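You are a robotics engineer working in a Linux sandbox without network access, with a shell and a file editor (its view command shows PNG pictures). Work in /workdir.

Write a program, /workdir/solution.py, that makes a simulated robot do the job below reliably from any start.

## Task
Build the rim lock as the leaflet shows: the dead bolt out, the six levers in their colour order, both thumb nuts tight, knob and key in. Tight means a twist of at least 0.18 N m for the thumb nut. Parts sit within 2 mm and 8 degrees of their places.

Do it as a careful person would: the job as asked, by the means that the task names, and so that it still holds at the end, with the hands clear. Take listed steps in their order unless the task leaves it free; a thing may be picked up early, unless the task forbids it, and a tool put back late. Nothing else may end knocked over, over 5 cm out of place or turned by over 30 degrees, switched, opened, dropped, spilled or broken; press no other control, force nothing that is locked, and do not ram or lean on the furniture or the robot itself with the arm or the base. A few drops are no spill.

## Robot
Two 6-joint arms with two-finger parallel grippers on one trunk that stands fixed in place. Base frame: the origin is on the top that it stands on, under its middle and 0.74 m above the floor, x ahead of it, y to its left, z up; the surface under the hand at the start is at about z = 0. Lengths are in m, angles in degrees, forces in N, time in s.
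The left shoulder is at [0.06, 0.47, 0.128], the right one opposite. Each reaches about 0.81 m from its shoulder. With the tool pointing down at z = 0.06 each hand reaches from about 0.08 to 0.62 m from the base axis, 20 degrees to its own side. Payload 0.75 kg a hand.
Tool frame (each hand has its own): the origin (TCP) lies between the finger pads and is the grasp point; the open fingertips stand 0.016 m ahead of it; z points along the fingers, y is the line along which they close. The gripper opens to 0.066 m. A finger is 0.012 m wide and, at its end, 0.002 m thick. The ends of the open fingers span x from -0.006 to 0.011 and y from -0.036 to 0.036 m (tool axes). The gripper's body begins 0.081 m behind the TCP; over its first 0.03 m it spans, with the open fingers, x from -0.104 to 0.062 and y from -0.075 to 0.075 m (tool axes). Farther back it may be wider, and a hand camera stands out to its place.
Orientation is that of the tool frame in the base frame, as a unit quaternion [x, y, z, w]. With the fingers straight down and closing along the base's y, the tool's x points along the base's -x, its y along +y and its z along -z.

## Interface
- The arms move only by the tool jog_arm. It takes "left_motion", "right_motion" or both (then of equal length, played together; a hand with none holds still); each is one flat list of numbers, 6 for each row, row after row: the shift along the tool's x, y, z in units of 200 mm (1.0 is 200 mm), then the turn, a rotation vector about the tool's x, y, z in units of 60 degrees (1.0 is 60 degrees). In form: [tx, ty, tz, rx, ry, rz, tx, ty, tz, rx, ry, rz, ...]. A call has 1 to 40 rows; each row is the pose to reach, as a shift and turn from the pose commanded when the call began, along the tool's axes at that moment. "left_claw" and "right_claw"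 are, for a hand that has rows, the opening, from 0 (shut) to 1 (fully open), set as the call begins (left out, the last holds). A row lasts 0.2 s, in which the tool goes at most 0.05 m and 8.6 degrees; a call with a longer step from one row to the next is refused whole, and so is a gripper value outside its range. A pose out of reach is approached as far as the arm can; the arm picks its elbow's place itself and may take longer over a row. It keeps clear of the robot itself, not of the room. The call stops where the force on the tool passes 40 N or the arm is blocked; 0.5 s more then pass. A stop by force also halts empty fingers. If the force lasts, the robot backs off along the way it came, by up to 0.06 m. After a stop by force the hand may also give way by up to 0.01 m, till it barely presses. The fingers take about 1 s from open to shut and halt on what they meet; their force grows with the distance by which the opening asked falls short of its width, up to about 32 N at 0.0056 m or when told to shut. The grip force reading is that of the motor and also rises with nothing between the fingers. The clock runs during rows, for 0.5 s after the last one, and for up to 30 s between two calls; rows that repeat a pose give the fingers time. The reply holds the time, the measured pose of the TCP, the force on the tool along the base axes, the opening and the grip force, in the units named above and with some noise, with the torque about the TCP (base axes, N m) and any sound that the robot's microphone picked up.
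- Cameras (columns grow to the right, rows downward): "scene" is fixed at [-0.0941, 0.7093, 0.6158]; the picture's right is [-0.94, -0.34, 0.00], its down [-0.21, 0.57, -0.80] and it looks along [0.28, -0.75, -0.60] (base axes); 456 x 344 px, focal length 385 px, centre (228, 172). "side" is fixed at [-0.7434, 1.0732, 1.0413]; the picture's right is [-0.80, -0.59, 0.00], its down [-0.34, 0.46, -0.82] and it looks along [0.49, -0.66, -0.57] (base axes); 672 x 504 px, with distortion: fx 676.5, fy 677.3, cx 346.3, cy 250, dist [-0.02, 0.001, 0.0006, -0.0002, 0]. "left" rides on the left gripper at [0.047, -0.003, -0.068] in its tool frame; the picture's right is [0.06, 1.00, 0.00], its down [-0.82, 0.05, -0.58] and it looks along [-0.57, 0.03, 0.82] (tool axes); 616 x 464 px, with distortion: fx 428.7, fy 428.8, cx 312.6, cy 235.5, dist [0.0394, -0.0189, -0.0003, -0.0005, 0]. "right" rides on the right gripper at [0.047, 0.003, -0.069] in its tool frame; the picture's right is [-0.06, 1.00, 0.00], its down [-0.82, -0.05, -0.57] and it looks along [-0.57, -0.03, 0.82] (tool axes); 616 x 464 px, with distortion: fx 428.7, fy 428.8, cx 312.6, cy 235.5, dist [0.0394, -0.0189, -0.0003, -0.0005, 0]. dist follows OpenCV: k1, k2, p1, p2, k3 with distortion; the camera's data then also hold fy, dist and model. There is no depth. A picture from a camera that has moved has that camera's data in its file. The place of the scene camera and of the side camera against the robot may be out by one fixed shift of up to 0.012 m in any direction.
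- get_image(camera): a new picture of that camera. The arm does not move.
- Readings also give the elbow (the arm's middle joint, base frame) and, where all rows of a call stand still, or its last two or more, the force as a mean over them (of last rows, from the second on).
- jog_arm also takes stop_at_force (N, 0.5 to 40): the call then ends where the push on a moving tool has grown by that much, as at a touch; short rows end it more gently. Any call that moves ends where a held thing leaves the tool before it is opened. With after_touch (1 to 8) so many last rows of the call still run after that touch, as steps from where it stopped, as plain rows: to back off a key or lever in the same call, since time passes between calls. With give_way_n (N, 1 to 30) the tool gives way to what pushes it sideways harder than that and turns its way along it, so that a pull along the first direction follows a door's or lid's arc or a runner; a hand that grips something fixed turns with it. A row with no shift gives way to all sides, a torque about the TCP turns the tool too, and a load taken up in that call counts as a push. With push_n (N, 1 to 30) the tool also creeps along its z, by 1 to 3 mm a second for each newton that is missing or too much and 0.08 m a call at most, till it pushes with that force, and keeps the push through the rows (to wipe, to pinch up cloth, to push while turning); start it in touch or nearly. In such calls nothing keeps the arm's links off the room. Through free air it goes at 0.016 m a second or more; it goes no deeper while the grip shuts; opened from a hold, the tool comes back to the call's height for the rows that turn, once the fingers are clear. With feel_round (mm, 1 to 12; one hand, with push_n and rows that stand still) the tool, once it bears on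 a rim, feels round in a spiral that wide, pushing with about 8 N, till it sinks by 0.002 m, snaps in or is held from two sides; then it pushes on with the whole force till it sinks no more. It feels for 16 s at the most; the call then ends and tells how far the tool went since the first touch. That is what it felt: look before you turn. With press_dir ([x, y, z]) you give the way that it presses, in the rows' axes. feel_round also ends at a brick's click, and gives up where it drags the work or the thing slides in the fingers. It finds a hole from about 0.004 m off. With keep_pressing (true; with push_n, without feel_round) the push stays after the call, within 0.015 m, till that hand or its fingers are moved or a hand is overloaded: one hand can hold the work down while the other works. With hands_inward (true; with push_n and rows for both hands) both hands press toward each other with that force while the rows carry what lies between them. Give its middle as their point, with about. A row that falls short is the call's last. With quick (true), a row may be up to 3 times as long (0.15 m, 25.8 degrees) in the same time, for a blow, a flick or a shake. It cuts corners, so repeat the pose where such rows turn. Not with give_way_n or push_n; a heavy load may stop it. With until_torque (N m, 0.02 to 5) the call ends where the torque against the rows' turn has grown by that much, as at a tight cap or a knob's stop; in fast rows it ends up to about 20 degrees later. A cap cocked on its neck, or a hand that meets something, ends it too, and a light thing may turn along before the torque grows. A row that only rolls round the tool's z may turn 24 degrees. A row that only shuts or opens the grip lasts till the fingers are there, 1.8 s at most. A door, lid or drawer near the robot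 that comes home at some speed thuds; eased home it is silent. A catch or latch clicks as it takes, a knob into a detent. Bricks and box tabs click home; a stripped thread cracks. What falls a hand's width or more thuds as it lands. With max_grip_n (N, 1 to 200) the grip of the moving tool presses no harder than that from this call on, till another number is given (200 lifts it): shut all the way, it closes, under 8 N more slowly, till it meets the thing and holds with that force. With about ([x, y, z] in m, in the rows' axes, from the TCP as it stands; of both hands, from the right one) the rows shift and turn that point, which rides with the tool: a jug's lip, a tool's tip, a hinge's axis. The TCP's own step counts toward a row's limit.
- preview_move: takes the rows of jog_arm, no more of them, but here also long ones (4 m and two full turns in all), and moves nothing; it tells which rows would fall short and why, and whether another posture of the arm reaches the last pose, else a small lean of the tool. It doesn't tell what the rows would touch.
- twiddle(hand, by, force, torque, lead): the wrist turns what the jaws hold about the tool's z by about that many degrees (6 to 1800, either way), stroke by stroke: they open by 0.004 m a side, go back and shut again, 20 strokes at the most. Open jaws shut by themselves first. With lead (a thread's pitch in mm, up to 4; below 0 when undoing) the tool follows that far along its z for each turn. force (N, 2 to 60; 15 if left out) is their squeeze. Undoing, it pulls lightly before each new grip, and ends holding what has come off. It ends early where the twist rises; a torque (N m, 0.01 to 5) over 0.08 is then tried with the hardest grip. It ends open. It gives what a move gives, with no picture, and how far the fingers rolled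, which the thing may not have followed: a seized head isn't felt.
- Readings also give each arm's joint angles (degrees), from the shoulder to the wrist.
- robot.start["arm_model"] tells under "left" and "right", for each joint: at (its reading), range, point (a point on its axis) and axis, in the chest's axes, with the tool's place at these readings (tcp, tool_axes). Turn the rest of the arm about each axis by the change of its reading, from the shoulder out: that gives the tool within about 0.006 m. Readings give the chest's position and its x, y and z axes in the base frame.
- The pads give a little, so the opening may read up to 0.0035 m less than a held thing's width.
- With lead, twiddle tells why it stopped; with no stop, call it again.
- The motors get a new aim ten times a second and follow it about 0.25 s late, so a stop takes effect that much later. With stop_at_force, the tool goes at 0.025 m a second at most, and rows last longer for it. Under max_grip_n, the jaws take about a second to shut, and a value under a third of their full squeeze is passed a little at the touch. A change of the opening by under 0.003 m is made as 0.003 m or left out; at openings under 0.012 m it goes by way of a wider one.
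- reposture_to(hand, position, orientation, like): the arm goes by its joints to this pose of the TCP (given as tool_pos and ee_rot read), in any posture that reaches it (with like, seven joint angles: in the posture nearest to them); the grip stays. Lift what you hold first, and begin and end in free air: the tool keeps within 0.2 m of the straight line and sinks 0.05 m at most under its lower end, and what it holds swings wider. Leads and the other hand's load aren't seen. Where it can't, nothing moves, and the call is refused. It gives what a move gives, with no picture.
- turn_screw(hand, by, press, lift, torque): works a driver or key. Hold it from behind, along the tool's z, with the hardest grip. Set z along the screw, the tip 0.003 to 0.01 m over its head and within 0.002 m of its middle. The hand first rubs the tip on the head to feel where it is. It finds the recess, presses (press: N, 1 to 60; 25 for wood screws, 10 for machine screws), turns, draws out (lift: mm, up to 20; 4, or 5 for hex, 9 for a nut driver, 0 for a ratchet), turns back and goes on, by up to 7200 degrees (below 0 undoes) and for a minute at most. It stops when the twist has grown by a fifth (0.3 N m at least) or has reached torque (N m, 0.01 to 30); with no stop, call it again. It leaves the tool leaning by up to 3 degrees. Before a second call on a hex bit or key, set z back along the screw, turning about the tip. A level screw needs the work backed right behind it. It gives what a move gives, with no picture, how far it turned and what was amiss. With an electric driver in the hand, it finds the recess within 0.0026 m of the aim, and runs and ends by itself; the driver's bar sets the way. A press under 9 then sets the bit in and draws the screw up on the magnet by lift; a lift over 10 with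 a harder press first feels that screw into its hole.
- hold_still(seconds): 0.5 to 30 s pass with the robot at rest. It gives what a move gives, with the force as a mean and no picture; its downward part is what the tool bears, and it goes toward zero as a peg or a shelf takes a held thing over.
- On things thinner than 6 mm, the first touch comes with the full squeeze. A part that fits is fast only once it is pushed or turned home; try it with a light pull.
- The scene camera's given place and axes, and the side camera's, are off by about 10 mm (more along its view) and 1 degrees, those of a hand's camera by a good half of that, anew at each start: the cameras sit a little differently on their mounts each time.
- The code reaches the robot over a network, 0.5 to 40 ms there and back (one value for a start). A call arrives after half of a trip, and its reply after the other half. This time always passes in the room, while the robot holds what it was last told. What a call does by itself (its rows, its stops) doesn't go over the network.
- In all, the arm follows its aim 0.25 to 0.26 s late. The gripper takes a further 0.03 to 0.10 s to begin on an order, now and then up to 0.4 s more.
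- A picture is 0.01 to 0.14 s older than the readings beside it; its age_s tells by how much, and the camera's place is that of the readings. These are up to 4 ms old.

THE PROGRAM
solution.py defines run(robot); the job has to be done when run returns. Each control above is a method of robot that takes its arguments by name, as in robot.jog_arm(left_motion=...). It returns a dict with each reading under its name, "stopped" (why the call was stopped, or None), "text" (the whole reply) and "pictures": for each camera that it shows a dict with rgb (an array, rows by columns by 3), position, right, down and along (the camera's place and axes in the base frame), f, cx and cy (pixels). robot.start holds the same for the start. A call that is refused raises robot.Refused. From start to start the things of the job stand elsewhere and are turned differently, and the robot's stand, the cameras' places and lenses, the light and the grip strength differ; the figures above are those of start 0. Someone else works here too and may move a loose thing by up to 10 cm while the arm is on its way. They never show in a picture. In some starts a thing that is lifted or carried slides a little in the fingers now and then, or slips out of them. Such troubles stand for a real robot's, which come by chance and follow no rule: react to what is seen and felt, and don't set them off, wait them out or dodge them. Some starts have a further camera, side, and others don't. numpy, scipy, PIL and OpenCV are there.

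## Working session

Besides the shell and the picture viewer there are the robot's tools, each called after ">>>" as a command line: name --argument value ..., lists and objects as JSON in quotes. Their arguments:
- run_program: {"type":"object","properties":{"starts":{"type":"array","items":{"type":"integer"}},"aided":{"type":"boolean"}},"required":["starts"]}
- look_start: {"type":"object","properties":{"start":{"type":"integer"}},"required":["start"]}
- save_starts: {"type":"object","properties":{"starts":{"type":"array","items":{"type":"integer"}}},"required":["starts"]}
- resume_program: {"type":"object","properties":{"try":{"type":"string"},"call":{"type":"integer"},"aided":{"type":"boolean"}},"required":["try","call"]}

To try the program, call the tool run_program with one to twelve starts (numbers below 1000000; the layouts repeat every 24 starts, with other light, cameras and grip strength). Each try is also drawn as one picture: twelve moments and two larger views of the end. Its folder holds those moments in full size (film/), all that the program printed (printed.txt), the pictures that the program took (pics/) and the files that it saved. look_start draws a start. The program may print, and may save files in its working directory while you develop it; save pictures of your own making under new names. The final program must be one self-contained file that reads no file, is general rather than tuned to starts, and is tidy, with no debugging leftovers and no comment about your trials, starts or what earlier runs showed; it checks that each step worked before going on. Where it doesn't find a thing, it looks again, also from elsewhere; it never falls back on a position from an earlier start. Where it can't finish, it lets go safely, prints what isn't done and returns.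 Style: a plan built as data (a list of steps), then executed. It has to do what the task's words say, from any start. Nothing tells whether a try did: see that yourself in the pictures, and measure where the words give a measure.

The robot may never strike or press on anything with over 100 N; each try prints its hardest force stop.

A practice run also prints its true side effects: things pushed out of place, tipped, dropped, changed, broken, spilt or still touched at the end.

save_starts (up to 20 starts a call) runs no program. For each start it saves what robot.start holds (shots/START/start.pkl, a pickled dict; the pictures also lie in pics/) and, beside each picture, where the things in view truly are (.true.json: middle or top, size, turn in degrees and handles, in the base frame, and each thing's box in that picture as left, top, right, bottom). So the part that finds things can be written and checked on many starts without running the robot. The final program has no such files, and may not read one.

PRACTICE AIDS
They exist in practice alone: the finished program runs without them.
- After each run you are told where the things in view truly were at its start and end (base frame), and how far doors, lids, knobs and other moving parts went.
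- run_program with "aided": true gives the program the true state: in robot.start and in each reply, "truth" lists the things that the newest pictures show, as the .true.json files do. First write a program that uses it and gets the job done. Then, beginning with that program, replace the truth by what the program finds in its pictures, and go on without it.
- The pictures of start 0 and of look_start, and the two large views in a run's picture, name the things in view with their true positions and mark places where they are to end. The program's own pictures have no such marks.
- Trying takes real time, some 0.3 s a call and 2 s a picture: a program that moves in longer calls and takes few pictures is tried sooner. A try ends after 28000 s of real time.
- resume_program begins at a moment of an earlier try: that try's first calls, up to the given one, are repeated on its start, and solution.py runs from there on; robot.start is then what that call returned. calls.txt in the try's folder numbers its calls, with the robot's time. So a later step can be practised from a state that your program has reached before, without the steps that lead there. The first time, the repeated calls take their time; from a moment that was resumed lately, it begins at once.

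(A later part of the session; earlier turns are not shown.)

```bash
cd /workdir && cat src/85_builder.py src/90_plan.py src/95_run.py dev/x_run.py dev/rec.py
```

```text
# ---------------------------------------------------------------- building the lock

THREAD_START = 5.0  # how high a nut stands when it meets the thread
RUNNING_TWIST, TIGHT_TWIST = 0.15, 0.30  # N m beyond the wrist's friction
GUIDED_TO = 4.0  # the height down to which a part keeps to the one that it passes through


class Builder(Handler):
    """Carries out the steps of the plan."""

    def base(self, step):
        return self.bench.case if step.on == "case" else self.bench.named(step.on)[0]

    def seats(self, step, part):
        return [(0, self.base(step).place @ step.seat @ twin) for twin in part.kind.twins]

    def direct(self, step, planner):
        """The best Move that takes a part straight to its seat."""
        part = planner.part
        return planner.plan(list(filter(step.allows, part.kind.grips)), lambda grip: self.seats(step, part), step.drop)

    def choose(self, step, part, good_enough):
        """The best Move to the seat and, unless that is cheap, the best one to a free spot; one of them is not None."""
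        for daring in (0, 1.2, 3):
            planner = Planner(self.rig, self.bench, part, daring)
            move = self.direct(step, planner)
            aside = None if move and move.cost < good_enough else planner.plan(part.kind.grips, planner.resting_places, 5)
            if move or aside:
                return move, aside
        raise Snag(f"there is no way to take the {part.name}")

    def fetch(self, step, part):
        """Takes a part with a grip that can also fit it; if there is no good one, first puts it down better."""
        for go in range(5):
            if go:
                self.bench.find(part)
            move, aside = self.choose(step, part, 12 + 8 * go)
            note("move", move and (move.arm.side, round(move.cost, 1), move.take.opening, move.take.short, move.leave.opening, move.leave.short, round(180 - lean(move.take.place @ move.grip.place)), round(180 - lean(move.leave.place @ move.grip.place))))
            note("aside" if aside else "-", aside and (aside.arm.side, round(aside.cost, 1), aside.take.opening, aside.take.short, aside.leave.opening, aside.leave.short, round(180 - lean(aside.take.place @ aside.grip.place)), round(180 - lean(aside.leave.place @ aside.grip.place))))
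            if move and not (aside and aside.cost < move.cost):
                self.take(part, move)
                return move.arm
            self.take(part, aside)
            self.set_down(aside.arm)
        raise Snag(f"the {part.name} does not come to lie well")

    def plan_leave(self, step, arm):
        """How the part, as it sits in the hand, can be left on its seat; else it is put down to be taken anew."""
        part, grip = arm.held, self.held_grip(arm)
        leave = Planner(self.rig, self.bench, part).leave(arm, grip, self.seats(step, part), step.drop + min(step.drop, 2.5))
        if leave is None or not step.allows(grip, 5):
            self.set_down(arm)
            raise Snag(f"the {part.name} sat badly in the fingers")
        return leave

    def peek(self, arm):
        """Looks at the case past a part that hides it, from a little aside."""
        home, (shape, things), room = arm.hand, self.landmark(), self.rig.room(arm)
        blockers, options = [(arm.held.shape, inv(arm.camera) @ arm.in_hand, 1.5)], []
        view = self.rig.picture(arm)
        for spin in spins(45):
            hand = at(*apply(spin, (30, 0, 12))) @ home
            if posture_cost(arm, hand) is not None and room.gap(hand_bulk(round(arm.width)), hand) > 8:
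                place = inv(hand @ arm.camera) @ self.bench.case.place
                options.append((len(view.visible(shape, place, blockers + view.blockers([]))[0]), hand))
        if options:
            arm.glide(max(options, key=lambda option: option[0])[1])
            self.set_by_case(self.rig.picture(arm))
            arm.glide(home)

    def insert(self, step, arm):
        """Brings the part in the hand down onto its seat; returns how to leave it there."""
        base, case = self.base(step), self.bench.case
        guide = self.bench.named(step.through)[0] if step.through else base
        leave = self.plan_leave(step, arm)
        self.rig.travel(arm, raised(leave.place, step.entry + 10) @ inv(arm.in_hand))
        for _ in range(6):
            self.check_hold(arm)
            view = self.rig.picture(arm)
            self.look_in_hand(view)
            if not self.set_by_case(view):
                self.peek(arm)
            elif guide is not case:
                self.look_at_part(view, guide, spread(.5, .4, .05, .05, .05, .4))
            leave = self.plan_leave(step, arm)
            over = raised(leave.place, step.entry + 10) @ inv(arm.in_hand)
            if np.linalg.norm(to_step(inv(arm.hand) @ over)[3:]) > 5:
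                self.rig.travel(arm, over)
                continue
            goal = at(*apply(base.place @ step.seat, step.lead)) @ rz(heading(case.place))
            tip, end = arm.in_hand @ inv(leave.place) @ goal, THREAD_START if step.screwed else leave.short
            stages = [(goal, end, step.enough)]
            if step.through:
                stages.insert(0, (level(guide.place @ inv(case.place @ guide.seat) @ goal, goal[2, 3]), GUIDED_TO, 1.2))
            arm.settle(raised(stages[0][0], step.entry + 3.5), tip, (0.9, 0.9, 2, 2, 2, 1.5 * step.play[2]), goes=5)
            note("over", arm.miss(goal, tip), leave.short, leave.opening)
            if all(self.lower(arm, aim, tip, step.entry, height, step.play, enough) for aim, height, enough in stages):
                if step.slides:
                    arm.settle(raised(goal, end + 0.5), tip, (0.5, 1, 2, 3, 3, 3), goes=3, free=False)
                    note("slid", arm.miss(goal, tip))
                return leave
            arm.glide(raised(goal, step.entry + 10) @ inv(tip))
        self.set_down(arm)
        raise Snag(f"the {step.name} does not go in")

    def grip_nut(self, arm, nut):
        """Turns the open hand back, centres its axis on the nut and shuts it; returns how far it may turn."""
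        room, load = self.rig.room(arm, nut), hand_bulk(round(arm.width))
        angles = [a for a in range(-165, 166, 15) if room.gap(load, arm.fix @ arm.chain(np.r_[arm.q[:5], a])[-1]) < 1]
        first = max([a + 15 for a in angles if a < arm.q[5]], default=-165)
        last = min([a - 15 for a in angles if a > arm.q[5]], default=165)
        arm.roll(first, 23)
        if not self.look_at_part(self.rig.picture(arm), nut, spread(.5, .5, .5, .1, .1, .1)):
            raise Snag("the nut does not show between the fingers")
        axis = inv(from_step(arm.offsets[9:])) @ at(0, 0, FINGER_TIP)
        goal = pose(rz(heading(arm.hand)) @ rx(180), apply(nut.place, (0, 0, 4.5)))
        arm.settle(goal, axis, (1.1, 1.1, 1.3, 2, 2, 20), goes=4)
        note("centred", arm.miss(goal, axis), to_step(inv(self.bench.case.place) @ nut.place)[:3])
        arm.work_fingers(0)
        if arm.width < 22:
            raise Snag("the fingers did not close on the nut")
        return last

    def screw(self, arm, nut):
        """Runs a nut down its stud in strokes of the wrist and tightens it; the fingers end open."""
        arm.roll(min(arm.aim[5] + 90, 165), 12)
        friction, opening = [], 34
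        self.let_go(arm, opening, arm.hand @ arm.in_hand)
        nut.cov = spread(.5, .5, .5, .5, .5, .5)
        for stroke in range(14):
            last = self.grip_nut(arm, nut)
            arm.roll(arm.aim[5] + 3, 1.5)
            friction.append(arm.twist)
            free = arm.roll(last, 21 if stroke < 4 else 10, until_torque=RUNNING_TWIST)
            note("stroke", stroke, free, friction[-1], arm.twist, arm.width, arm.q[5], arm.force)
            if not free and self.tighten(arm, last, min(np.median(friction), 0.12)):
                arm.work_fingers(opening)
                return
            arm.work_fingers(opening)
            nut.place = raised(nut.place, -0.7)
        raise Snag("the nut does not come tight")

    def tighten(self, arm, last, friction):
        """Turns on a little at a time until the wrist bears the twist that is wanted; tells whether it does."""
        for _ in range(40):
            if arm.aim[5] > last + 5 or arm.width < 22:
                break
            arm.roll(arm.aim[5] + (1.0 if arm.twist - friction > 0.08 else 3.0), 3.1)
            note("  tighten", arm.q[5], arm.aim[5] - arm.q[5], arm.twist, arm.width)
            if arm.twist - friction > TIGHT_TWIST:
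                return True
        return False

    def off_seat(self, part, seat):
        """The step from a seat in the case's axes to the part's place, about the part's middle."""
        middle = at(*part.kind.middle)
        return to_step(inv(self.bench.case.place @ seat @ middle) @ part.place @ middle)

    def see_seat(self, part, seat, view):
        """How far a view shows the part off a seat; None if it does not show there."""
        self.set_by_case(view)
        part.place, part.cov = self.bench.case.place @ seat, spread(1.2, 1, 0.7, 2, 2, 2)
        if not self.look_at_part(view, part, 0) or self.bench.likeness([view], part.kind, part.place) < 0.25:
            return None
        miss, middle = self.off_seat(part, seat), at(*part.kind.middle)
        note("seated", miss, self.bench.likeness([view], part.kind, part.place))
        turned = rz(miss[5] * (len(part.kind.twins) == 1))
        part.place = self.bench.case.place @ seat @ middle @ at(*miss[:2], 0) @ turned @ inv(middle)
        return miss

    def look_at_seat(self, part, seat, earlier=()):
        point = apply(self.bench.case.place @ seat, part.kind.patch).mean(axis=0)
        return self.rig.look(point, 140 + part.kind.size / 2, unlike=earlier)

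    def seated(self, step, part, views=()):
        """Whether the part is on its seat, by the views given or by one more; if so, it belongs to the lock from now on."""
        seat, views = self.base(step).seat @ step.seat, list(views)
        for k in range(len(views) + 1):
            view = views[k] if k < len(views) else self.look_at_seat(part, seat, views)
            miss = view and self.see_seat(part, seat, view)
            if miss is not None and np.all(-step.shortfall < miss) and np.all(miss < SEAT_LIMITS):
                part.seat = seat
                return True
        return False

    def on_thread(self, step, nut):
        miss = self.off_seat(nut, step.seat)
        return np.linalg.norm(miss[:2]) < 3 and miss[2] < THREAD_START + 2.5 and lean(nut.place) < 12

    def fit(self, step):
        """Takes a part, brings it to its seat and checks that it sits there."""
        part = min((part for part in self.bench.named(step.name) if part.seat is None), key=lambda part: part.place is None)
        if not part.sure:
            last, seat = part.place, self.base(step).seat @ step.seat
            near = last is not None and np.linalg.norm(self.off_seat(part, seat)[:2]) < 6
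            if near and not step.screwed and self.seated(step, part):
                return
            part.place = last
            self.bench.find(part)
        part.sure = False
        if step.screwed and self.on_thread(step, part):
            part.place = level(part.place, part.place[2, 3])
            move = self.direct(step, Planner(self.rig, self.bench, part))
            if move is None:
                raise Lost("the nut on its stud is out of reach")
            arm = move.arm
            self.grasp(part, move)
        else:
            arm = self.fetch(step, part)
            leave = self.insert(step, arm)
        if step.screwed:
            self.screw(arm, part)
        else:
            self.let_go(arm, leave.opening, leave.place)
        self.back_off(arm)
        if not self.seated(step, part, [self.rig.picture(arm)]):
            raise Snag(f"the {part.name} does not sit right")

    def push_out(self, step):
        """Where a bolt has come to lie too far in, the shut fingertips push it out by a face of its head."""
        part, views, tips = self.bench.named(step.name)[0], [], at(PAD_MIDDLE, 0, FINGER_TIP)
        for _ in range(6):
            views += filter(None, [self.look_at_seat(part, part.seat, views[-1:])])
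            miss = self.see_seat(part, part.seat, views[-1]) if views else None
            if miss is None:
                continue
            if miss[0] > -1:
                return
            start = at(step.face - 7, 0, 12)
            options = [(posture_cost(arm, part.place @ start @ spin @ DOWN @ inv(tips)), arm, start @ spin @ DOWN)
                       for arm in self.rig.arms for spin in (rz(90), rz(-90))]
            _, arm, start = min((option for option in options if option[0] is not None), key=lambda option: option[0])
            arm.take_aim()
            self.rig.travel(arm, raised(part.place @ start @ inv(tips), 25), 0)
            arm.work_fingers(0)
            self.set_by_case(self.rig.picture(arm))
            arm.settle(raised(part.place @ start, 14), tips, (1.5, 1, 3, 2, 2, 2), goes=3)
            arm.glide(part.place @ start @ inv(tips))
            arm.settle(part.place @ start, tips, (1.5, 1.5, 1, 2, 2, 2), goes=3)
            touch = part.shape.gap(hand_bulk(0), start @ inv(tips))
            goal = part.place @ at(touch - miss[0], 0, 0) @ start
            for _ in range(5):
                left = (inv(part.place) @ (goal - arm.hand @ tips)[:, 3])[0]
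                note("push", left, arm.miss(goal, tips), arm.force)
                if left < 0.3:
                    break
                arm.nudge(goal, tips, (1.5, 0.4, 1, 2, 2, 2), free=False)
            arm.glide(raised(part.place @ start @ inv(tips), 30))
        raise Lost(f"the {part.name} does not come out far enough")

    def carry_out(self, step):
        for _ in range(8):
            try:
                for arm in self.rig.arms if self.snagged else ():
                    self.recover(arm)
                self.snagged = False
                return step.action(self, step)
            except Snag as snag:
                print(f"{step.name}: {snag}")
                note("SNAG", snag)
                self.snagged = True
        raise Lost(f"the {step.name} could not be fitted")

    def withdraw(self):
        """Leaves both hands empty and clear of the work, as far as they can be."""
        for arm, _ in itertools.product(self.rig.arms, range(2)):
            try:
                if self.snagged:
                    self.recover(arm)
                self.rig.park(arm)
            except (Snag, Lost) as trouble:
                print(f"The {arm.side} hand could not withdraw: {trouble}")
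                self.snagged = True


# ---------------------------------------------------------------- the plan

SEAT_LIMITS = np.array([1.7, 1.7, 2, 4.5, 4.5, 6])


class FitStep:
    """A part goes down onto its seat, which is given in the axes of the thing that it sits on.

    entry: its height when it first meets something; lead: the point of it that is aimed; play: its room in x, y and heading;
    drop: how far it may fall into place; enough: how near it must get; through: a part that it passes through;
    slides: nothing holds it along x; pushed: a later step pushes it out along x; pitches: those of the grips that will do.
    """
    action = staticmethod(Builder.fit)

    def __init__(self, name, on, seat, entry, lead=(0, 0, 0), play=(0.5, 0.5, 1.5), drop=3, enough=2.5, through=None,
                 slides=False, pushed=False, pitches=(-90, 90), screwed=False):
        self.name, self.on, self.seat, self.entry, self.lead, self.play = name, on, seat, entry, lead, play
        self.drop, self.enough, self.through, self.slides = drop, enough, through, slides
        self.pitches, self.screwed = pitches, screwed
        self.shortfall = SEAT_LIMITS + (3 * pushed, 0, 0, 0, 0, 0)

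    def allows(self, grip, slack=1):
        return self.pitches[0] - slack < grip.pitch < self.pitches[1] + slack and grip.place[2, 2] < -0.5


class PushStep:
    """A bolt is pushed out to its seat, if need be, by the face at this x of its own."""
    action = staticmethod(Builder.push_out)

    def __init__(self, name, face):
        self.name, self.face = name, face


LEVER_ORDER = "red", "white", "blue", "black", "green", "purple"
BOLT_OUT, LATCH_OUT = PushStep("dead bolt", 22.3), PushStep("latch", 9.1)
PLAN = [
    FitStep("dead bolt", "case", at(15.87, -6, FLOOR), 22.45, lead=(44, 0, 0), play=(0.6, 0.4, 0.7), slides=True, pushed=True),
    BOLT_OUT,
    *[FitStep(colour + " lever", "dead bolt", at(STUMP - 47.9, 0, 3 + 2.5 * k), 19.45 - 2.5 * k, lead=(47.9, 0, 0),
              play=(0.4, 0.8, 0.8)) for k, colour in enumerate(LEVER_ORDER)],
    FitStep("key bush", "case", at(*KEY_PIN, FLOOR), 18.4, play=(0.5, 0.5, 5), drop=9),
    FitStep("packing washer", "case", at(*PIVOT, FLOOR + 18), 4.5, play=(0.8, 0.8, 5)),
    FitStep("latch", "case", at(30.4, 28, FLOOR), 22.45, lead=(30, 0, 0), play=(0.6, 0.4, 0.7), drop=10, slides=True, pushed=True),
    LATCH_OUT,
    FitStep("latch spring", "case", at(-31.3, 28, -10.4), 5.7, play=(0.6, 0.5, 2), slides=True),
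    FitStep("follower", "case", at(*FOLLOWER_HOLE, FLOOR), 16.8, play=(0.4, 0.4, 2), drop=0, enough=1.6, through="latch"),
    LATCH_OUT,
    BOLT_OUT,
    FitStep("cover", "case", at(0, 0, 0), 12, lead=(0, -33, 0), play=(0.5, 0.5, 0.4)),
    *[FitStep("thumb nut", "case", at(*stud, COVER_THICKNESS), 9.5, play=(0.5, 0.5, 5), enough=1.8, pitches=(0, 0), screwed=True)
      for stud in STUDS],
    FitStep("key", "cover", at(*KEY_PIN, -14), 16.5, play=(0.4, 0.4, 1)),
    FitStep("knob", "follower", at(0, 0, 3.2), 34.3, play=(0.4, 0.4, 3), pitches=(20, 60)),
]
PART_NAMES = [step.name for step in PLAN if isinstance(step, FitStep)]




def run(robot):
    rig = Rig(robot)
    bench = Bench(rig, PART_NAMES)
    builder, left = Builder(rig, bench), list(PLAN)
    try:
        bench.survey()
        while left:
            builder.carry_out(left[0])
            left.pop(0)
        print("The lock is built.")
    except (Snag, Lost) as trouble:
        print(f"Stopped: {trouble}. Not done: {', '.join(step.name for step in left)}.")
        builder.snagged = True
    builder.withdraw()
import os,traceback
TN={'latch':'latch bolt'};SKIP=();CALLS=[0];PLAIN=set();TEXTS=open("texts.txt","w",buffering=1)
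class Counted:
    def __init__(s,r): s._r=r;s.start=r.start;s.Refused=r.Refused;s.last=r.start
    def __getattr__(s,n):
        f=getattr(s._r,n)
        def g(**k):
            CALLS[0]+=1;r=f(**k);s.last=r
            t=' | '.join(l for l in r.get('text','').split('\n') if l.strip() and not l.startswith(('left_','right_','chest','time_s','left joints allow','right joints allow')))
            TEXTS.write(f'{CALLS[0]} {n} {r.get("text")}\n')
            if n!='get_image' and (t not in PLAIN or r.get('stopped')): log('   call',CALLS[0],n,r.get('stopped'),t[:400]);PLAIN.add(t)
            return r
        return g
def note(*w): log(f'[{CALLS[0]} p{len(SHOTS)-1}]',*[round(float(x),2) if isinstance(x,(float,np.floating)) else x for x in w])
def state(rig,bench):
    idx={t:i for i,t in enumerate(rig.things)}
    return dict(calls=CALLS[0],cruise=rig.cruise,things=[(t.place,getattr(t,'cov',None),getattr(t,'sure',None),t.seat) for t in rig.things],
      arms=[{k:(idx.get(v) if k=='held' else v.copy() if isinstance(v,np.ndarray) else v) for k,v in a.__dict__.items() if k!='rig'} for a in rig.arms],
      grey=[bench.grey.get(a) for a in rig.arms],sightings=[(rig.arms.index(a),q,idx[t],h,i) for a,q,t,h,i in bench.sightings])
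def restore(rig,bench,S):
    bench.case.shape=case_shape();CALLS[0]=S['calls'];rig.cruise=S['cruise']
    for t,(p,c,home,f) in zip(rig.things,S['things']):
        t.place=p
        if home is not None: t.cov,t.sure=c,home
        if isinstance(f,np.ndarray): t.seat=f
        elif f: t.seat=inv(S['things'][1][0])@p
    for h,b in zip(bench.holders,bench.boards): h.place=b.place
    for a,d,g in zip(rig.arms,S['arms'],S['grey']):
        a.__dict__.update(d);a.held=None if d['held'] is None else rig.things[d['held']];bench.grey[a]=g
    bench.sightings=[(rig.arms[a],q,rig.things[t],h,i) for a,q,t,h,i in S['sightings']]
def _picture(self,arm):
    r=self.robot.get_image(camera=arm.side);shot=r['pictures'][arm.side];v=View(shot,arm);v.number=len(SHOTS)
    SHOTS.append(dict(shot,rgb=None,side=arm.side,q=arm.q.copy(),width=arm.width,truth=r.get('truth'),Y=arm.camera,cam=v.camera,call=CALLS[0],held=arm.held and (arm.held.name,arm.in_hand),places=[(t.name,t.place) for t in self.things]))
    return v
Rig.picture=_picture
def quick_nuts():
    def screw(self,arm,nut):
        arm.roll(min(arm.aim[5]+40,165),12);self.let_go(arm,34,arm.hand@arm.in_hand)
    Builder.screw=screw;old=Builder.seated
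    def seated(self,step,part,views=()):
        if step.screwed and views: part.seat=raised(step.seat,5);return True
        return old(self,step,part,views)
    Builder.seated=seated
def run(robot):
    robot=Counted(robot);rig=Rig(robot);bench=Bench(rig,PART_NAMES);b=Builder(rig,bench);first=0
    try:
        if RESUME:
            first=RESUME[1];restore(rig,bench,pickle.load(open(f'/workdir/runs/{RESUME[0]}/state{first}.pkl','rb')))
        else:
            bench.survey()
            for t in rig.things[1:]: log(t.name,None if t.place is None else to_step(t.place))
        for k,step in list(enumerate(PLAN))[first:LAST]:
            if k in SKIP: continue
            pickle.dump(state(rig,bench),open(f'state{k}.pkl','wb'))
            log(f'==== step {k} {step.name} call {CALLS[0]} cpu {time.process_time():.0f} real {time.time()-T0:.0f}')
            b.carry_out(step)
            for t in robot.last.get('truth') or []:
                if TN.get(step.name,step.name.replace(' lever','-marked lever')) in t['name']: log('  truth',t['name'],t['centre'],t['yaw'],t['tilt'])
        k=min(LAST,len(PLAN));pickle.dump(state(rig,bench),open(f'state{k}.pkl','wb'));log('==== step',k,'call',CALLS[0])
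    except Exception:
        log(traceback.format_exc());b.snagged=True
    finally:
        dump(rig);b.withdraw();log('cpu',time.process_time(),'real',time.time()-T0)
# ---- dev recorder
import pickle,time
LOGF=open('log.txt','w',buffering=1)
np.set_printoptions(precision=2,suppress=True,linewidth=220)
def log(*a): print(*a,file=LOGF)
SHOTS=[];T0=time.time()
def _picture(self,arm):
    r=self.robot.get_image(camera=arm.side);shot=r['pictures'][arm.side];v=View(shot,arm);v.number=len(SHOTS)
    SHOTS.append(dict(shot,side=arm.side,q=arm.q.copy(),width=arm.width,truth=r.get('truth'),other=self.other(arm).q.copy(),Y=arm.camera,fix=arm.fix,offsets=arm.offsets.copy()))
    return v
Rig.picture=_picture
def dump(rig,**more):
    pickle.dump(dict(pics=SHOTS,arms={a.side:dict(offsets=a.offsets,camera=a.camera,camera_cov=a.camera_cov) for a in rig.arms},**more),open('pics.pkl','wb'))
```

```bash
cd /workdir && cat src/65_kinds.py src/70_bench.py
```

```text
# ---------------------------------------------------------------- the kinds of parts

class Grip:
    """Where the hand is in a part's axes, how wide the part is there, how little that is liked,
    and how far the part may lean when it is let go and yet come to stand."""

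    def __init__(self, place, width, cost=0.0, topple=8):
        self.place, self.width, self.cost, self.topple = place, width, cost, topple
        self.pitch = np.degrees(np.arctan2(-place[2, 0], -place[2, 2]))  # of the part's foot toward the camera


def grips(point, width, depth, turns, pad=PAD_MIDDLE, **how):
    """Grips on a point of a part that lies this far behind the fingertips, turned so from straight down."""
    return [Grip(at(*point) @ turned @ rx(180) @ at(-pad, 0, depth - FINGER_TIP), width, **how) for turned in turns]


def spins(step):
    return [rz(angle) for angle in range(0, 360, step)]


def pitched(pitches, step=360):
    return [spin @ ry(pitch) for spin in spins(step) for pitch in pitches]


def slanted(*angles):
    """The hand leans toward the part's x, with its camera on either side."""
    return [ry(angle) @ spin for angle in angles for spin in spins(180)]


def bar_grips(x, z, width, depth, end):
    """Grips on a bar 17.5 high: from above, and to right it from its back or from a side."""
    found = grips((x, 0, z), width, depth, slanted(0)) + grips((x, 0, 6), width, 2, slanted(180), cost=3)
    found += grips((end, 0, 8.75), width, 3, slanted(*OVERTURNED), cost=3, topple=68)
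    for side in (1, -1):
        found += grips((x + 3, -6 * side, 8.75), 17.5, 3, [rx(90 * side) @ spin for spin in spins(180)], cost=3, topple=46)
    return found


def lever_grips():
    found = grips((49, 0, 1.25), 24, 2.5, slanted(0, 180)) + grips((14, 0, 1.25), 24, 2.5, slanted(0, 180), cost=1)
    for x, side in ((46, 1), (18, -1)):
        found += grips((x, 0, 1.25), 24, -1.5, slanted(*np.multiply(side, OVERTURNED)), cost=3, topple=72)
    return found


def end_grips(middle, length, turns):
    """Grips on the ends of a round part that lies on its side, which serve only to move it."""
    return grips((0, 0, middle), length, 2.5, [turned @ rx(90) @ spin for turned in turns for spin in spins(180)],
                 cost=3, topple=0)


class Rest:
    """A way for a part to lie, at any heading: by itself, or leaning on something."""

    def __init__(self, tilt=0, rolls=(0,), period=360, leaning=False):
        self.poses, self.period, self.leaning = [rx(tilt) @ rz(roll) for roll in rolls], period, leaning

    def turns(self, size):
        return [rz(yaw) @ tilted for tilted in self.poses for yaw in np.arange(0, self.period, min(15, 450 / size))]


def leaning(tilts, rolls=(0,)):
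    return [Rest(tilt, rolls, leaning=True) for tilt in tilts]


class Kind:
    """A shape with its grips, the ways it may lie, the turns that leave it as it is, and a patch of its colour."""

    def __init__(self, shape, grips, tint, rests, twins=(np.eye(4),), patch=None, plain=0.45, blind=()):
        self.shape, self.tint, self.twins, self.rests = shape, np.array(tint), twins, rests
        self.blind = blind  # turns that hardly show from above
        self.plain = plain  # how well it matches a picture at the least
        self.grips = [grip for grip in grips if shape.gap(hand_bulk(grip.width + 2), grip.place) > 0]
        self.patch = shape.corners[0] if patch is None else patch
        self.size = np.linalg.norm(np.ptp(shape.hull, axis=0))
        self.middle = (shape.hull.min(axis=0) + shape.hull.max(axis=0)) / 2
        self.round = len(twins) >= 24


class Part(Thing):
    def __init__(self, name, kind):
        super().__init__(name, kind.shape)
        self.kind, self.cov, self.grip = kind, None, None
        self.sure = False  # whether it is still thought to lie at its place


LEVER_TINTS = {"red": (0.95, -0.1, -0.35), "white": (0.05, -0.05, 0.55), "blue": (-0.35, 0.55, 0),
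               "black": (0.05, 0, -0.5), "green": (-0.75, -0.5, 0.15), "purple": (0.45, 0.55, -0.15)}
ANY_PITCH, OVERTURNED, ANY_SIDE = range(-180, 180, 10), (125, 130, 135, 140), (0, 90, 180, 270)


def kinds():
    def flips(height):
        return spins(15) + [spin @ at(0, 0, height) @ rx(180) for spin in spins(15)]

    lever, patch = (lever_shape(), lever_grips()), np.c_[rectangle(10, 19, -8, 8), np.full(4, LEVER_THICKNESS)]
    flat = [Rest(), Rest(180)] + leaning((20, 160), ANY_SIDE)
    bar = flat + [Rest(90, (0, 180))]
    hub = [grip for spin in spins(15) for grip in grips((*FOLLOWER_HOLE, 9), 28, 3.5, [spin], cost=3 * abs(spin[0, 1]))]
    return {
        **{colour + " lever": Kind(*lever, tint, flat, patch=patch) for colour, tint in LEVER_TINTS.items()},
        "dead bolt": Kind(dead_bolt_shape(), bar_grips(29, 14.5, 21.4, 3, 50), (0, 0, 0), bar),
        "key bush": Kind(ring_shape(6.96, 2.3, 0, 8.5),
                         grips((0, 0, 5), 13.9, 2.5, pitched(ANY_PITCH), topple=30) + end_grips(4.25, 8.5, spins(360))
                         + grips((0, 0, 8.5), 13.9, 2.5, pitched((-80, -65, 65, 80)), cost=3, topple=30),
                         (0.7, -0.6, -0.3), [Rest(period=1), Rest(90, period=180)] + leaning([50]), flips(8.5)),
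        "packing washer": Kind(ring_shape(8, 3.34, 0, 2.5), grips((0, 0, 1.25), 16, 2, pitched([0])), (0, 0, 0),
                               [Rest(period=1)] + leaning([30]), flips(2.5)),
        "latch": Kind(latch_shape(), bar_grips(15, 16, 26, 2.2, 18), (0.2, -1, 0), bar),
        "latch spring": Kind(spring_shape(), grips((0, 0, 0), 9, 2, pitched([0])), (0, 0, 0),
                             [Rest(period=180)] + leaning([25], [90]),
                             [spin @ rx(roll) for spin in spins(180) for roll in (0, -12, 12)], plain=0.3),
        "follower": Kind(follower_shape(),
                         grips((0, 0, 18), 16.5, 3, pitched(ANY_PITCH, 15)) + end_grips(9.7, 24.2, spins(15)), (-0.05, 0.05, 0),
                         [Rest(), Rest(180), Rest(90, [4]), Rest(90, [176]), Rest(120, [90])]
                         + leaning([90], (45, 90, 135)) + leaning([60], (0, 90, 180))),
        "cover": Kind(cover_shape(), hub, (0, 0, 0), [Rest()] + leaning([15], ANY_SIDE)),
        "thumb nut": Kind(nut_shape(), grips((0, 0, 8), 24.9, 3, pitched(ANY_PITCH), pad=0, topple=35), (0.2, -1, 0),
                          [Rest(period=1), Rest(180, period=1), Rest(90)] + leaning((30, 60, 120, 150)), spins(15)),
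        "key": Kind(key_shape(), grips((0, 0, 48), 4.1, 5, [rz(90) @ turned for turned in pitched((0, 15), 180)])
                    + grips((0, 0, 45.5), 27.8, -0.7, slanted(-45, -40, 40, 45), cost=1)
                    + grips((0, 0, 49.5), 27.8, 1.7, slanted(-90, 90), cost=3), (0, 0, 0),
                    [Rest(), Rest(90, (90, -90))] + leaning((70, 110), (90, -90))),
        "knob": Kind(knob_shape(), grips((0, 0, 58), 39.8, 4, pitched(range(-36, 60, 12), 15)), (0, 0, -1),
                     [Rest(period=90), Rest(73, (0, 45))] + leaning((60, 85)), spins(90),
                     blind=[rz(angle) for angle in (-30, -15, 15, 30, 45)]),
    }


# ---------------------------------------------------------------- the bench

SURVEY = [((170, 20), 90, -12, 310), ((170, 0), 0, 5, 290), ((170, 0), 190, 0, 300), ((340, 130), 150, -10, 320),
          ((370, 380), 120, -20, 330), ((260, 330), 160, -20, 330), ((220, 230), 80, -15, 320),
          ((40, 150), 30, -20, 330), ((70, 290), -20, -22, 330)]  # left hand: aim, azimuth, pitch, distance
CASE_VIEWS = [(90, 10, 220), (150, 0, 230), (130, -25, 200), (60, -20, 190), (30, -10, 230), (-30, 0, 250)]
TABLE_GRID = [(x, y * (-1) ** k, 0) for k, x in enumerate((10, 150, 290, 420)) for y in range(-450, 451, 150)]
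HOMES = {"dead bolt": at(-35.1, -56, 8), "latch": at(-34.2, 0, 8), "key": at(-5.2, 62, 0),
         "packing washer": at(61.8, 62, 8), "latch spring": at(71, -56, 4.5)}
AT_HOME = spread(1.5, 1.5, 0.5, 0.4, 0.4, 2)
CASE_STOREYS = 12, 24, 37  # heights at which a stray part may lie in or on the case
Match = collections.namedtuple("Match", "kind place cov merit evidence")


def level(place, height):
    return at(*place[:2, 3], height) @ rz(heading(place))


def covers(thing, point):
    """Whether a point is over a level thing."""
    return np.all(np.abs(apply(inv(thing.place), point)[:2]) < thing.shape.hull[:, :2].max(axis=0))


class Bench:
    """Finds out where things are, and keeps the arms calibrated against those that are fixed."""

    def __init__(self, rig, names):
        self.rig, self.sightings, self.grey, self.duds = rig, [], {}, []
        table = kinds()
        self.parts = [Part(name, table[name]) for name in names]
        self.case, self.easel = Thing("case", jig_shape().add(case_shape())), Thing("leaflet", leaflet_shape())
        self.jig, self.case.seat = Thing("jig", jig_shape()), np.eye(4)
        self.boards = [Thing("parts board", parts_board_shape()), Thing("lever board", board_shape(218.7, 178.9)),
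                       Thing("cover block", board_shape(150, 110)), Thing("peg strip", strip_shape())]
        self.holders = [Thing("holders", shape) for shape in holder_shapes()]
        rig.things += [self.case, self.jig, self.easel, *self.boards, *self.parts, *self.holders]

    def named(self, name):
        return [part for part in self.parts if part.name.endswith(name)]

    def lock(self):
        """The case and what has been fitted to it."""
        return [thing for thing in self.rig.things if thing.seat is not None]

    def survey(self):
        rig = self.rig
        for arm in rig.arms:
            rig.find_camera(arm, View(rig.robot.start["pictures"][arm.side], arm))
            arm.take_aim()
        views = self.find_fixtures()
        rig.cruise = CRUISE + 25
        for arm in rig.arms[::-1]:
            side = np.sign(SHOULDER[arm.side][1])
            for azimuth, pitch, distance in CASE_VIEWS:
                view = rig.look(self.case.place[:3, 3] - [0, 0, 12], distance, [arm], [azimuth * side], [pitch])
                if view:
                    self.sight(view, self.case, self.case.shape, spread(3, 3, 3, 1, 1, 1))
                    views.append(view)
        self.jig.place, self.case.shape = self.case.place, case_shape()
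        for holder, board in zip(self.holders, self.boards):
            holder.place = board.place
        self.house(views)
        self.search([part for part in self.parts if part.place is None], views)
        rig.cruise = CRUISE

    def sweep_room(self, shift=(0, 0)):
        views = []
        for arm in self.rig.arms:
            side = np.sign(SHOULDER[arm.side][1])
            views += [self.rig.look((x + shift[0], y * side + shift[1], 0), distance, [arm], [azimuth * side], [pitch])
                      for (x, y), azimuth, pitch, distance in SURVEY]
        return [view for view in views if view]

    def find_fixtures(self):
        """Looks round, from other places if need be, for the case and the boards; returns the views."""
        for shift in ((0, 0), (35, -40), (-25, 40)):
            views = self.sweep_room(shift)
            for view in views:
                self.rig.find_camera(view.arm, view)
            try:
                self.find_case(views)
                self.find_boards(views)
                return views
            except Snag as snag:
                print(f"survey: {snag}")
                self.sightings, self.grey = [], {}
                for thing in (self.case, *self.boards):
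                    thing.place = None
                for arm in self.rig.arms:
                    arm.offsets = np.zeros(15)
        raise Lost("the case and the boards were not found")

    def take_in(self, view, thing, fit, weight=1.0):
        in_hand = view.arm.camera @ fit.place
        self.sightings.append((view.arm, view.q, thing, in_hand, weight * with_slack(fit.info, in_hand)))
        calibrate(self.rig.arms, list({sighting[2]: 0 for sighting in self.sightings}), self.sightings)

    def sight(self, view, thing, shape, cov, weight=1.0):
        blockers = view.blockers(self.rig.standing(thing, *self.parts))
        if view.shows(shape, thing.place, blockers) > 0.3:
            fit = view.locate(shape, thing.place, cov, blockers)
            if fit.score > 0.45:
                self.take_in(view, thing, fit, weight)

    def find_case(self, views):
        shape = self.case.shape
        for view in views:
            if view.arm in self.grey:
                self.sight(view, self.case, shape, spread(8, 8, 8, 3, 3, 3))
                continue
            middle = view.ground(view.centre - [0, 70], CASE_HEIGHT)
            fit = view.hunt(shape, [at(*middle) @ spin for spin in spins(6)], 100, 2.5, spread(10, 10, 10, 4, 4, 4),
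                            self.rig.standing(self.case))
            if fit.score > 0.45 and view.share(shape, fit) > 0.5:
                self.grey[view.arm] = view.tint(apply(view.camera @ fit.place @ at(0, 0, FLOOR),
                                                      np.c_[rectangle(-40, 40, -25, 25), np.zeros(4)]))
                if self.case.place is None:
                    self.case.place = level(view.camera @ fit.place, CASE_HEIGHT)
                self.take_in(view, self.case, fit)
        if len(self.grey) < 2:
            raise Snag("the case was not seen by both hands")

    def find_board(self, chart, views, board, homes):
        """Finds a board by its outline, and tells which way round it lies by the parts that it carries."""
        load, places = Shape(), []
        for part, home in homes:
            load.add(part.shape, home)
        laden = Shape().add(board.shape).add(load)
        for _, place in chart.sweep(board.shape, [at(*chart.centre) @ spin for spin in spins(3)], 400, keep=1):
            if len(places) < 4 and all(np.linalg.norm((place - other)[:2, 3]) > 15 for other in places):
                places += [place, place @ rz(180)]

        def merit(place):
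            near = [(view, view.blockers(self.rig.standing(*self.parts))) for view in views]
            fits = [view.fit(laden, inv(view.camera) @ place, spread(3, 3, 2, .5, .5, 2), blockers, 9)
                    for view, blockers in near if view.shows(board.shape, place, blockers) > 0.3]
            return sum(fit.score * fit.count for fit in fits) / (1 + sum(fit.count for fit in fits))
        place = max(places, key=merit)
        if merit(place) < 0.3:
            raise Snag(f"the {board.name} was not found")
        board.place = place
        for view in views:
            # a board's edges are blunt, and say less than the parts on it
            self.sight(view, board, board.shape, spread(3, 3, 1, .3, .3, 1.5), weight=0.01)
            if homes:
                self.sight(view, board, load, spread(3, 3, 2, .5, .5, 1.5), weight=0.5)

    def find_boards(self, views):
        """The boards, and the leaflet, which faces the case."""
        chart = Chart(views, (180, 0, BOARD_HEIGHT), 520, 3, self.rig.standing(), bold=3)
        for board, homes in self.homes(self.named("lever")):
            self.find_board(chart, views, board, homes)
        behind = level(self.case.place @ at(0, 250, 0), 0)
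        chart = Chart(views, behind[:3, 3], 400, 3, self.rig.standing(), bold=3)
        self.easel.place = chart.sweep(leaflet_shape(10), [behind @ rz(a) for a in np.arange(-30, 30, 1.5)], 160)[0][1]

    def homes(self, levers):
        return zip(self.boards, [[(self.named(name)[0], home) for name, home in HOMES.items()],
                                 list(zip(levers, LEVER_HOMES)), [(self.named("cover")[0], at(0, 0, 10))], []])

    def house(self, views):
        """Puts down the parts that have a home as lying there; each is looked at again before it is taken."""
        for board, homes in self.homes(self.by_colour(views, self.named("lever"))):
            for part, home in homes:
                part.place, part.cov, part.sure = board.place @ home, AT_HOME, True

    def tint(self, views, kind, place):
        """The colour of a part's patch against that of the case, in each view that shows it."""
        patch = apply(place, kind.patch)
        return [view.tint(patch) - self.grey[view.arm] for view in views
                if view.clear(apply(inv(view.camera), patch), view.blockers([])).mean() > 0.7]

    def by_colour(self, views, levers):
        """The levers in the order of their homes."""
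        tints = np.array([np.mean(self.tint(views, levers[0].kind, self.boards[1].place @ home) or [np.zeros(3)], axis=0)
                          for home in LEVER_HOMES])
        return min(itertools.permutations(levers),
                   key=lambda order: np.sum((tints - [lever.kind.tint for lever in order]) ** 2))

    def likeness(self, views, kind, place):
        """How well the colour at a place fits a kind, from 0 to 1."""
        misses = [(tint - kind.tint) / (0.15, 0.3, 0.9) for tint in self.tint(views, kind, place)]
        return max([1 / (1 + 0.1 * (miss @ miss) ** 2) for miss in misses], default=0.5)

    def support(self, point):
        """The height of the table or the board under a point."""
        return BOARD_HEIGHT * any(covers(board, point) for board in self.boards)

    def bed(self, part):
        """Lets a part that seems to float or to be sunk a little rest on what is under it, level if it nearly is."""
        place, middle = part.place, at(*part.kind.middle)
        hull = apply(place, part.shape.hull)
        floor = self.support(hull.mean(axis=0))
        floor = min(0, floor, 1.7 * floor, key=lambda height: abs(hull[:, 2].min() - height))
        if abs(hull[:, 2].min() - floor) < 3.5:
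            if min(lean(place), 180 - lean(place)) < min(7, 250 / part.kind.size):
                place = at(*(place @ middle)[:3, 3]) @ rz(heading(place)) @ rx(180 * (lean(place) > 90)) @ inv(middle)
                part.cov = carry(middle) @ spread(1, 1, 0.5, 0.3, 0.3, 2) @ carry(middle).T
            place = raised(place, floor - apply(place, part.shape.hull)[:, 2].min())
        if part.kind.round:
            spin = rz(np.degrees(np.arctan2(place[2, 1], place[2, 0])))
            place, part.cov = place @ spin, carry(inv(spin)) @ part.cov @ carry(inv(spin)).T
        part.place = place

    def guesses(self, view, pixel, kind, rest, known):
        """The best fits of a kind that lies in a given way at a spot in a view, for each height that it may lie at."""
        turns = [turned @ at(*-kind.middle) for turned in rest.turns(kind.size)]
        heights = [-apply(turned, kind.shape.hull)[:, 2].min() for turned in turns]
        floors = [1.2 * self.support(view.ground(pixel, heights[0] + BOARD_HEIGHT))]
        floors += [z for z in CASE_STOREYS if covers(self.jig, view.ground(pixel, heights[0] + z))]
        for floor in floors:
            places = [at(*view.ground(pixel, floor + height)) @ turned for turned, height in zip(turns, heights)]
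            distance = np.linalg.norm(apply(places[0], kind.middle) - view.camera[:3, 3])
            yield view.hunt(kind.shape, places, 6 + 0.45 * kind.size, max(1.3 * distance / view.focal[0], kind.size / 70),
                            spread(3, 3, 3, 6, 6, 6), known, tries=2)

    def afloat(self, kind, place, known):
        """How far a part at this place would be from resting on anything."""
        hull = apply(place, kind.shape.hull)
        low = hull[hull[:, 2].argmin()]
        gaps = [abs(low[2] - height) for height in (0, self.support(low), self.support(hull.mean(axis=0)))]
        if low[2] > self.support(low) + 3:
            gaps += [max(0, thing.shape.gap(kind.shape, inv(thing.place) @ place)) for thing in known]
        return min(gaps)

    def confirm(self, views, kind, place, rest, known):
        """Refines a guess in all views that show it."""
        axes = carry(at(*kind.middle)) @ carry(pose(inv(place), (0, 0, 0)))
        cov = axes @ spread(5, 5, 5, *[10 if rest.leaning else 3] * 2, 10) @ axes.T
        sights = [(view, view.blockers(known)) for view in views]
        sights = [(view, blockers) for view, blockers in sights if view.shows(kind.shape, place, blockers) > 0.5]
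        for _ in range(2):
            rows, cov = [(0.2, 0.3, 0)], cov + spread(1, 1, 1, 1, 1, 3)
            for view, blockers in sights:
                *belief, fit = view.observe(kind.shape, place, cov + spread(.4, .4, .4, .2, .2, .2), blockers)
                rows.append(((330 / np.linalg.norm(fit.place[:3, 3])) ** 3, fit.score, fit.evidence))
                if fit.score > 0.35:
                    place, cov = belief
        weights, scores, evidence = np.array(rows).T
        likely = self.likeness(views, kind, place) / (1 + (self.afloat(kind, place, known) / (12 if rest.leaning else 8)) ** 2)
        merit = likely * (weights @ scores) / weights.sum()
        return Match(kind, place, cov, merit, likely * (weights @ evidence) * (0.8 if rest.leaning else 1))

    def identify(self, views, view, pixel, kind, known):
        """The best match for a kind at a spot in one of the views, or None; it leans only if nothing else fits well."""
        found = []
        for leans in (False, True):
            for rest in (rest for rest in kind.rests if rest.leaning == leans):
                for fit in self.guesses(view, pixel, kind, rest, known):
                    likeness = self.likeness([view], kind, view.camera @ fit.place)
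                    found.append((fit.evidence * likeness, fit.score * likeness, view.camera @ fit.place, rest))
            if not 0.15 < max(merit for _, merit, _, _ in found) < 0.75:
                break
        found = sorted([guess for guess in found if guess[1] > 0.2], key=lambda guess: -guess[0])
        views = sorted(views, key=lambda other: other is not view)
        matches = [self.confirm(views, kind, place, rest, known)
                   for evidence, _, place, rest in found[:6] if evidence > 0.6 * found[0][0]]
        return max(matches, key=lambda match: match.evidence, default=None)

    def search(self, parts, views, hint=None):
        """Finds these parts among the spots that nothing known explains; those that are not found lose their places."""
        known, matches = self.rig.standing(*parts), []
        supports = self.boards + self.holders + ([] if hint is None else [self.jig] + self.lock())
        spots = [(*spot, view) for view in views for spot in view.spots(known, supports)]
        if hint is not None:
            spots = [(strength / (60 + np.linalg.norm(view.ground(pixel, hint[2]) - hint)), pixel, view)
                     for strength, pixel, view in spots]
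            spots += [(np.inf, view.project(apply(inv(view.camera), hint)), view) for view in views]
        for _, pixel, view in sorted(spots, key=lambda spot: -spot[0])[:30 if hint is None else 12]:
            sure = [part for part, match in self.assign(parts, matches).items() if match.merit > part.kind.plain + 0.1]
            if view.clear(apply(inv(view.camera), view.ground(pixel[None])), view.blockers(sure, 8)[1:])[0]:
                kinds_left = {part.kind: 0 for part in parts if part not in sure}
                matches += filter(None, [self.identify(views, view, pixel, kind, known + sure) for kind in kinds_left])
        return self.assign(parts, matches)

    def assign(self, parts, matches):
        """Gives the parts the best matches that overlap neither each other nor a part of the same kind."""
        placed = {}
        for part in parts:
            part.place = None
        for match in sorted(matches, key=lambda match: -match.merit):
            wanted = [part for part in parts if part.kind is match.kind and part.place is None]
            rivals = [part for part in self.parts if part in placed or part.kind is match.kind and part.place is not None]
            free = all(part.shape.gap(match.kind.shape, inv(part.place) @ match.place) > -3 for part in rivals)
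            point = apply(match.place, match.kind.middle)
            dud = any(kind is match.kind and np.linalg.norm(point - spot) < 12 for kind, spot in self.duds)
            if match.merit > 0.3 and wanted and free and not dud:
                wanted[0].place, wanted[0].cov, placed[wanted[0]] = match.place, match.cov, match
        return placed

    def inspect(self, part):
        """Looks at a part from close by and from two sides; tells whether it is there."""
        point, views = apply(part.place, part.kind.middle), []
        for _ in range(3):
            views += filter(None, [self.rig.look(point, 130 + part.kind.size, unlike=views)])
            match = len(views) > 1 and self.search([part], views, point).get(part)
            note("inspect", part.name, len(views), match and match.merit, match and to_step(part.place))
            if match and match.merit > part.kind.plain:
                self.bed(part)
                return True
            if match:
                point = apply(part.place, part.kind.middle)
        part.place = None
        return False

    def ever_wider(self, hints):
        """Views of the likely points, then of the room, then of all the table; each lot with its point."""
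        for hint in hints:
            views = []
            for _ in range(3):
                views += filter(None, [self.rig.look(hint, 250, unlike=views)])
            yield views, hint
        yield self.sweep_room((20, 20)), None
        yield list(filter(None, [self.rig.look(point, 250) for point in TABLE_GRID])), None

    def find(self, part):
        """Finds a part where it was last seen, else round about there, else on the case, else anywhere."""
        hints, self.duds = [] if part.place is None else [apply(part.place, part.kind.middle)], []
        if hints and self.inspect(part):
            return
        for views, hint in self.ever_wider(hints + [self.case.place[:3, 3] - (0, 0, 10)]):
            for _ in range(3):
                self.search([other for other in self.parts if other.place is None], views, hint)
                if part.place is None:
                    break
                point = apply(part.place, part.kind.middle)
                if self.inspect(part):
                    return
                self.duds.append((part.kind, point))
        raise Lost(f"the {part.name} was not found")
```

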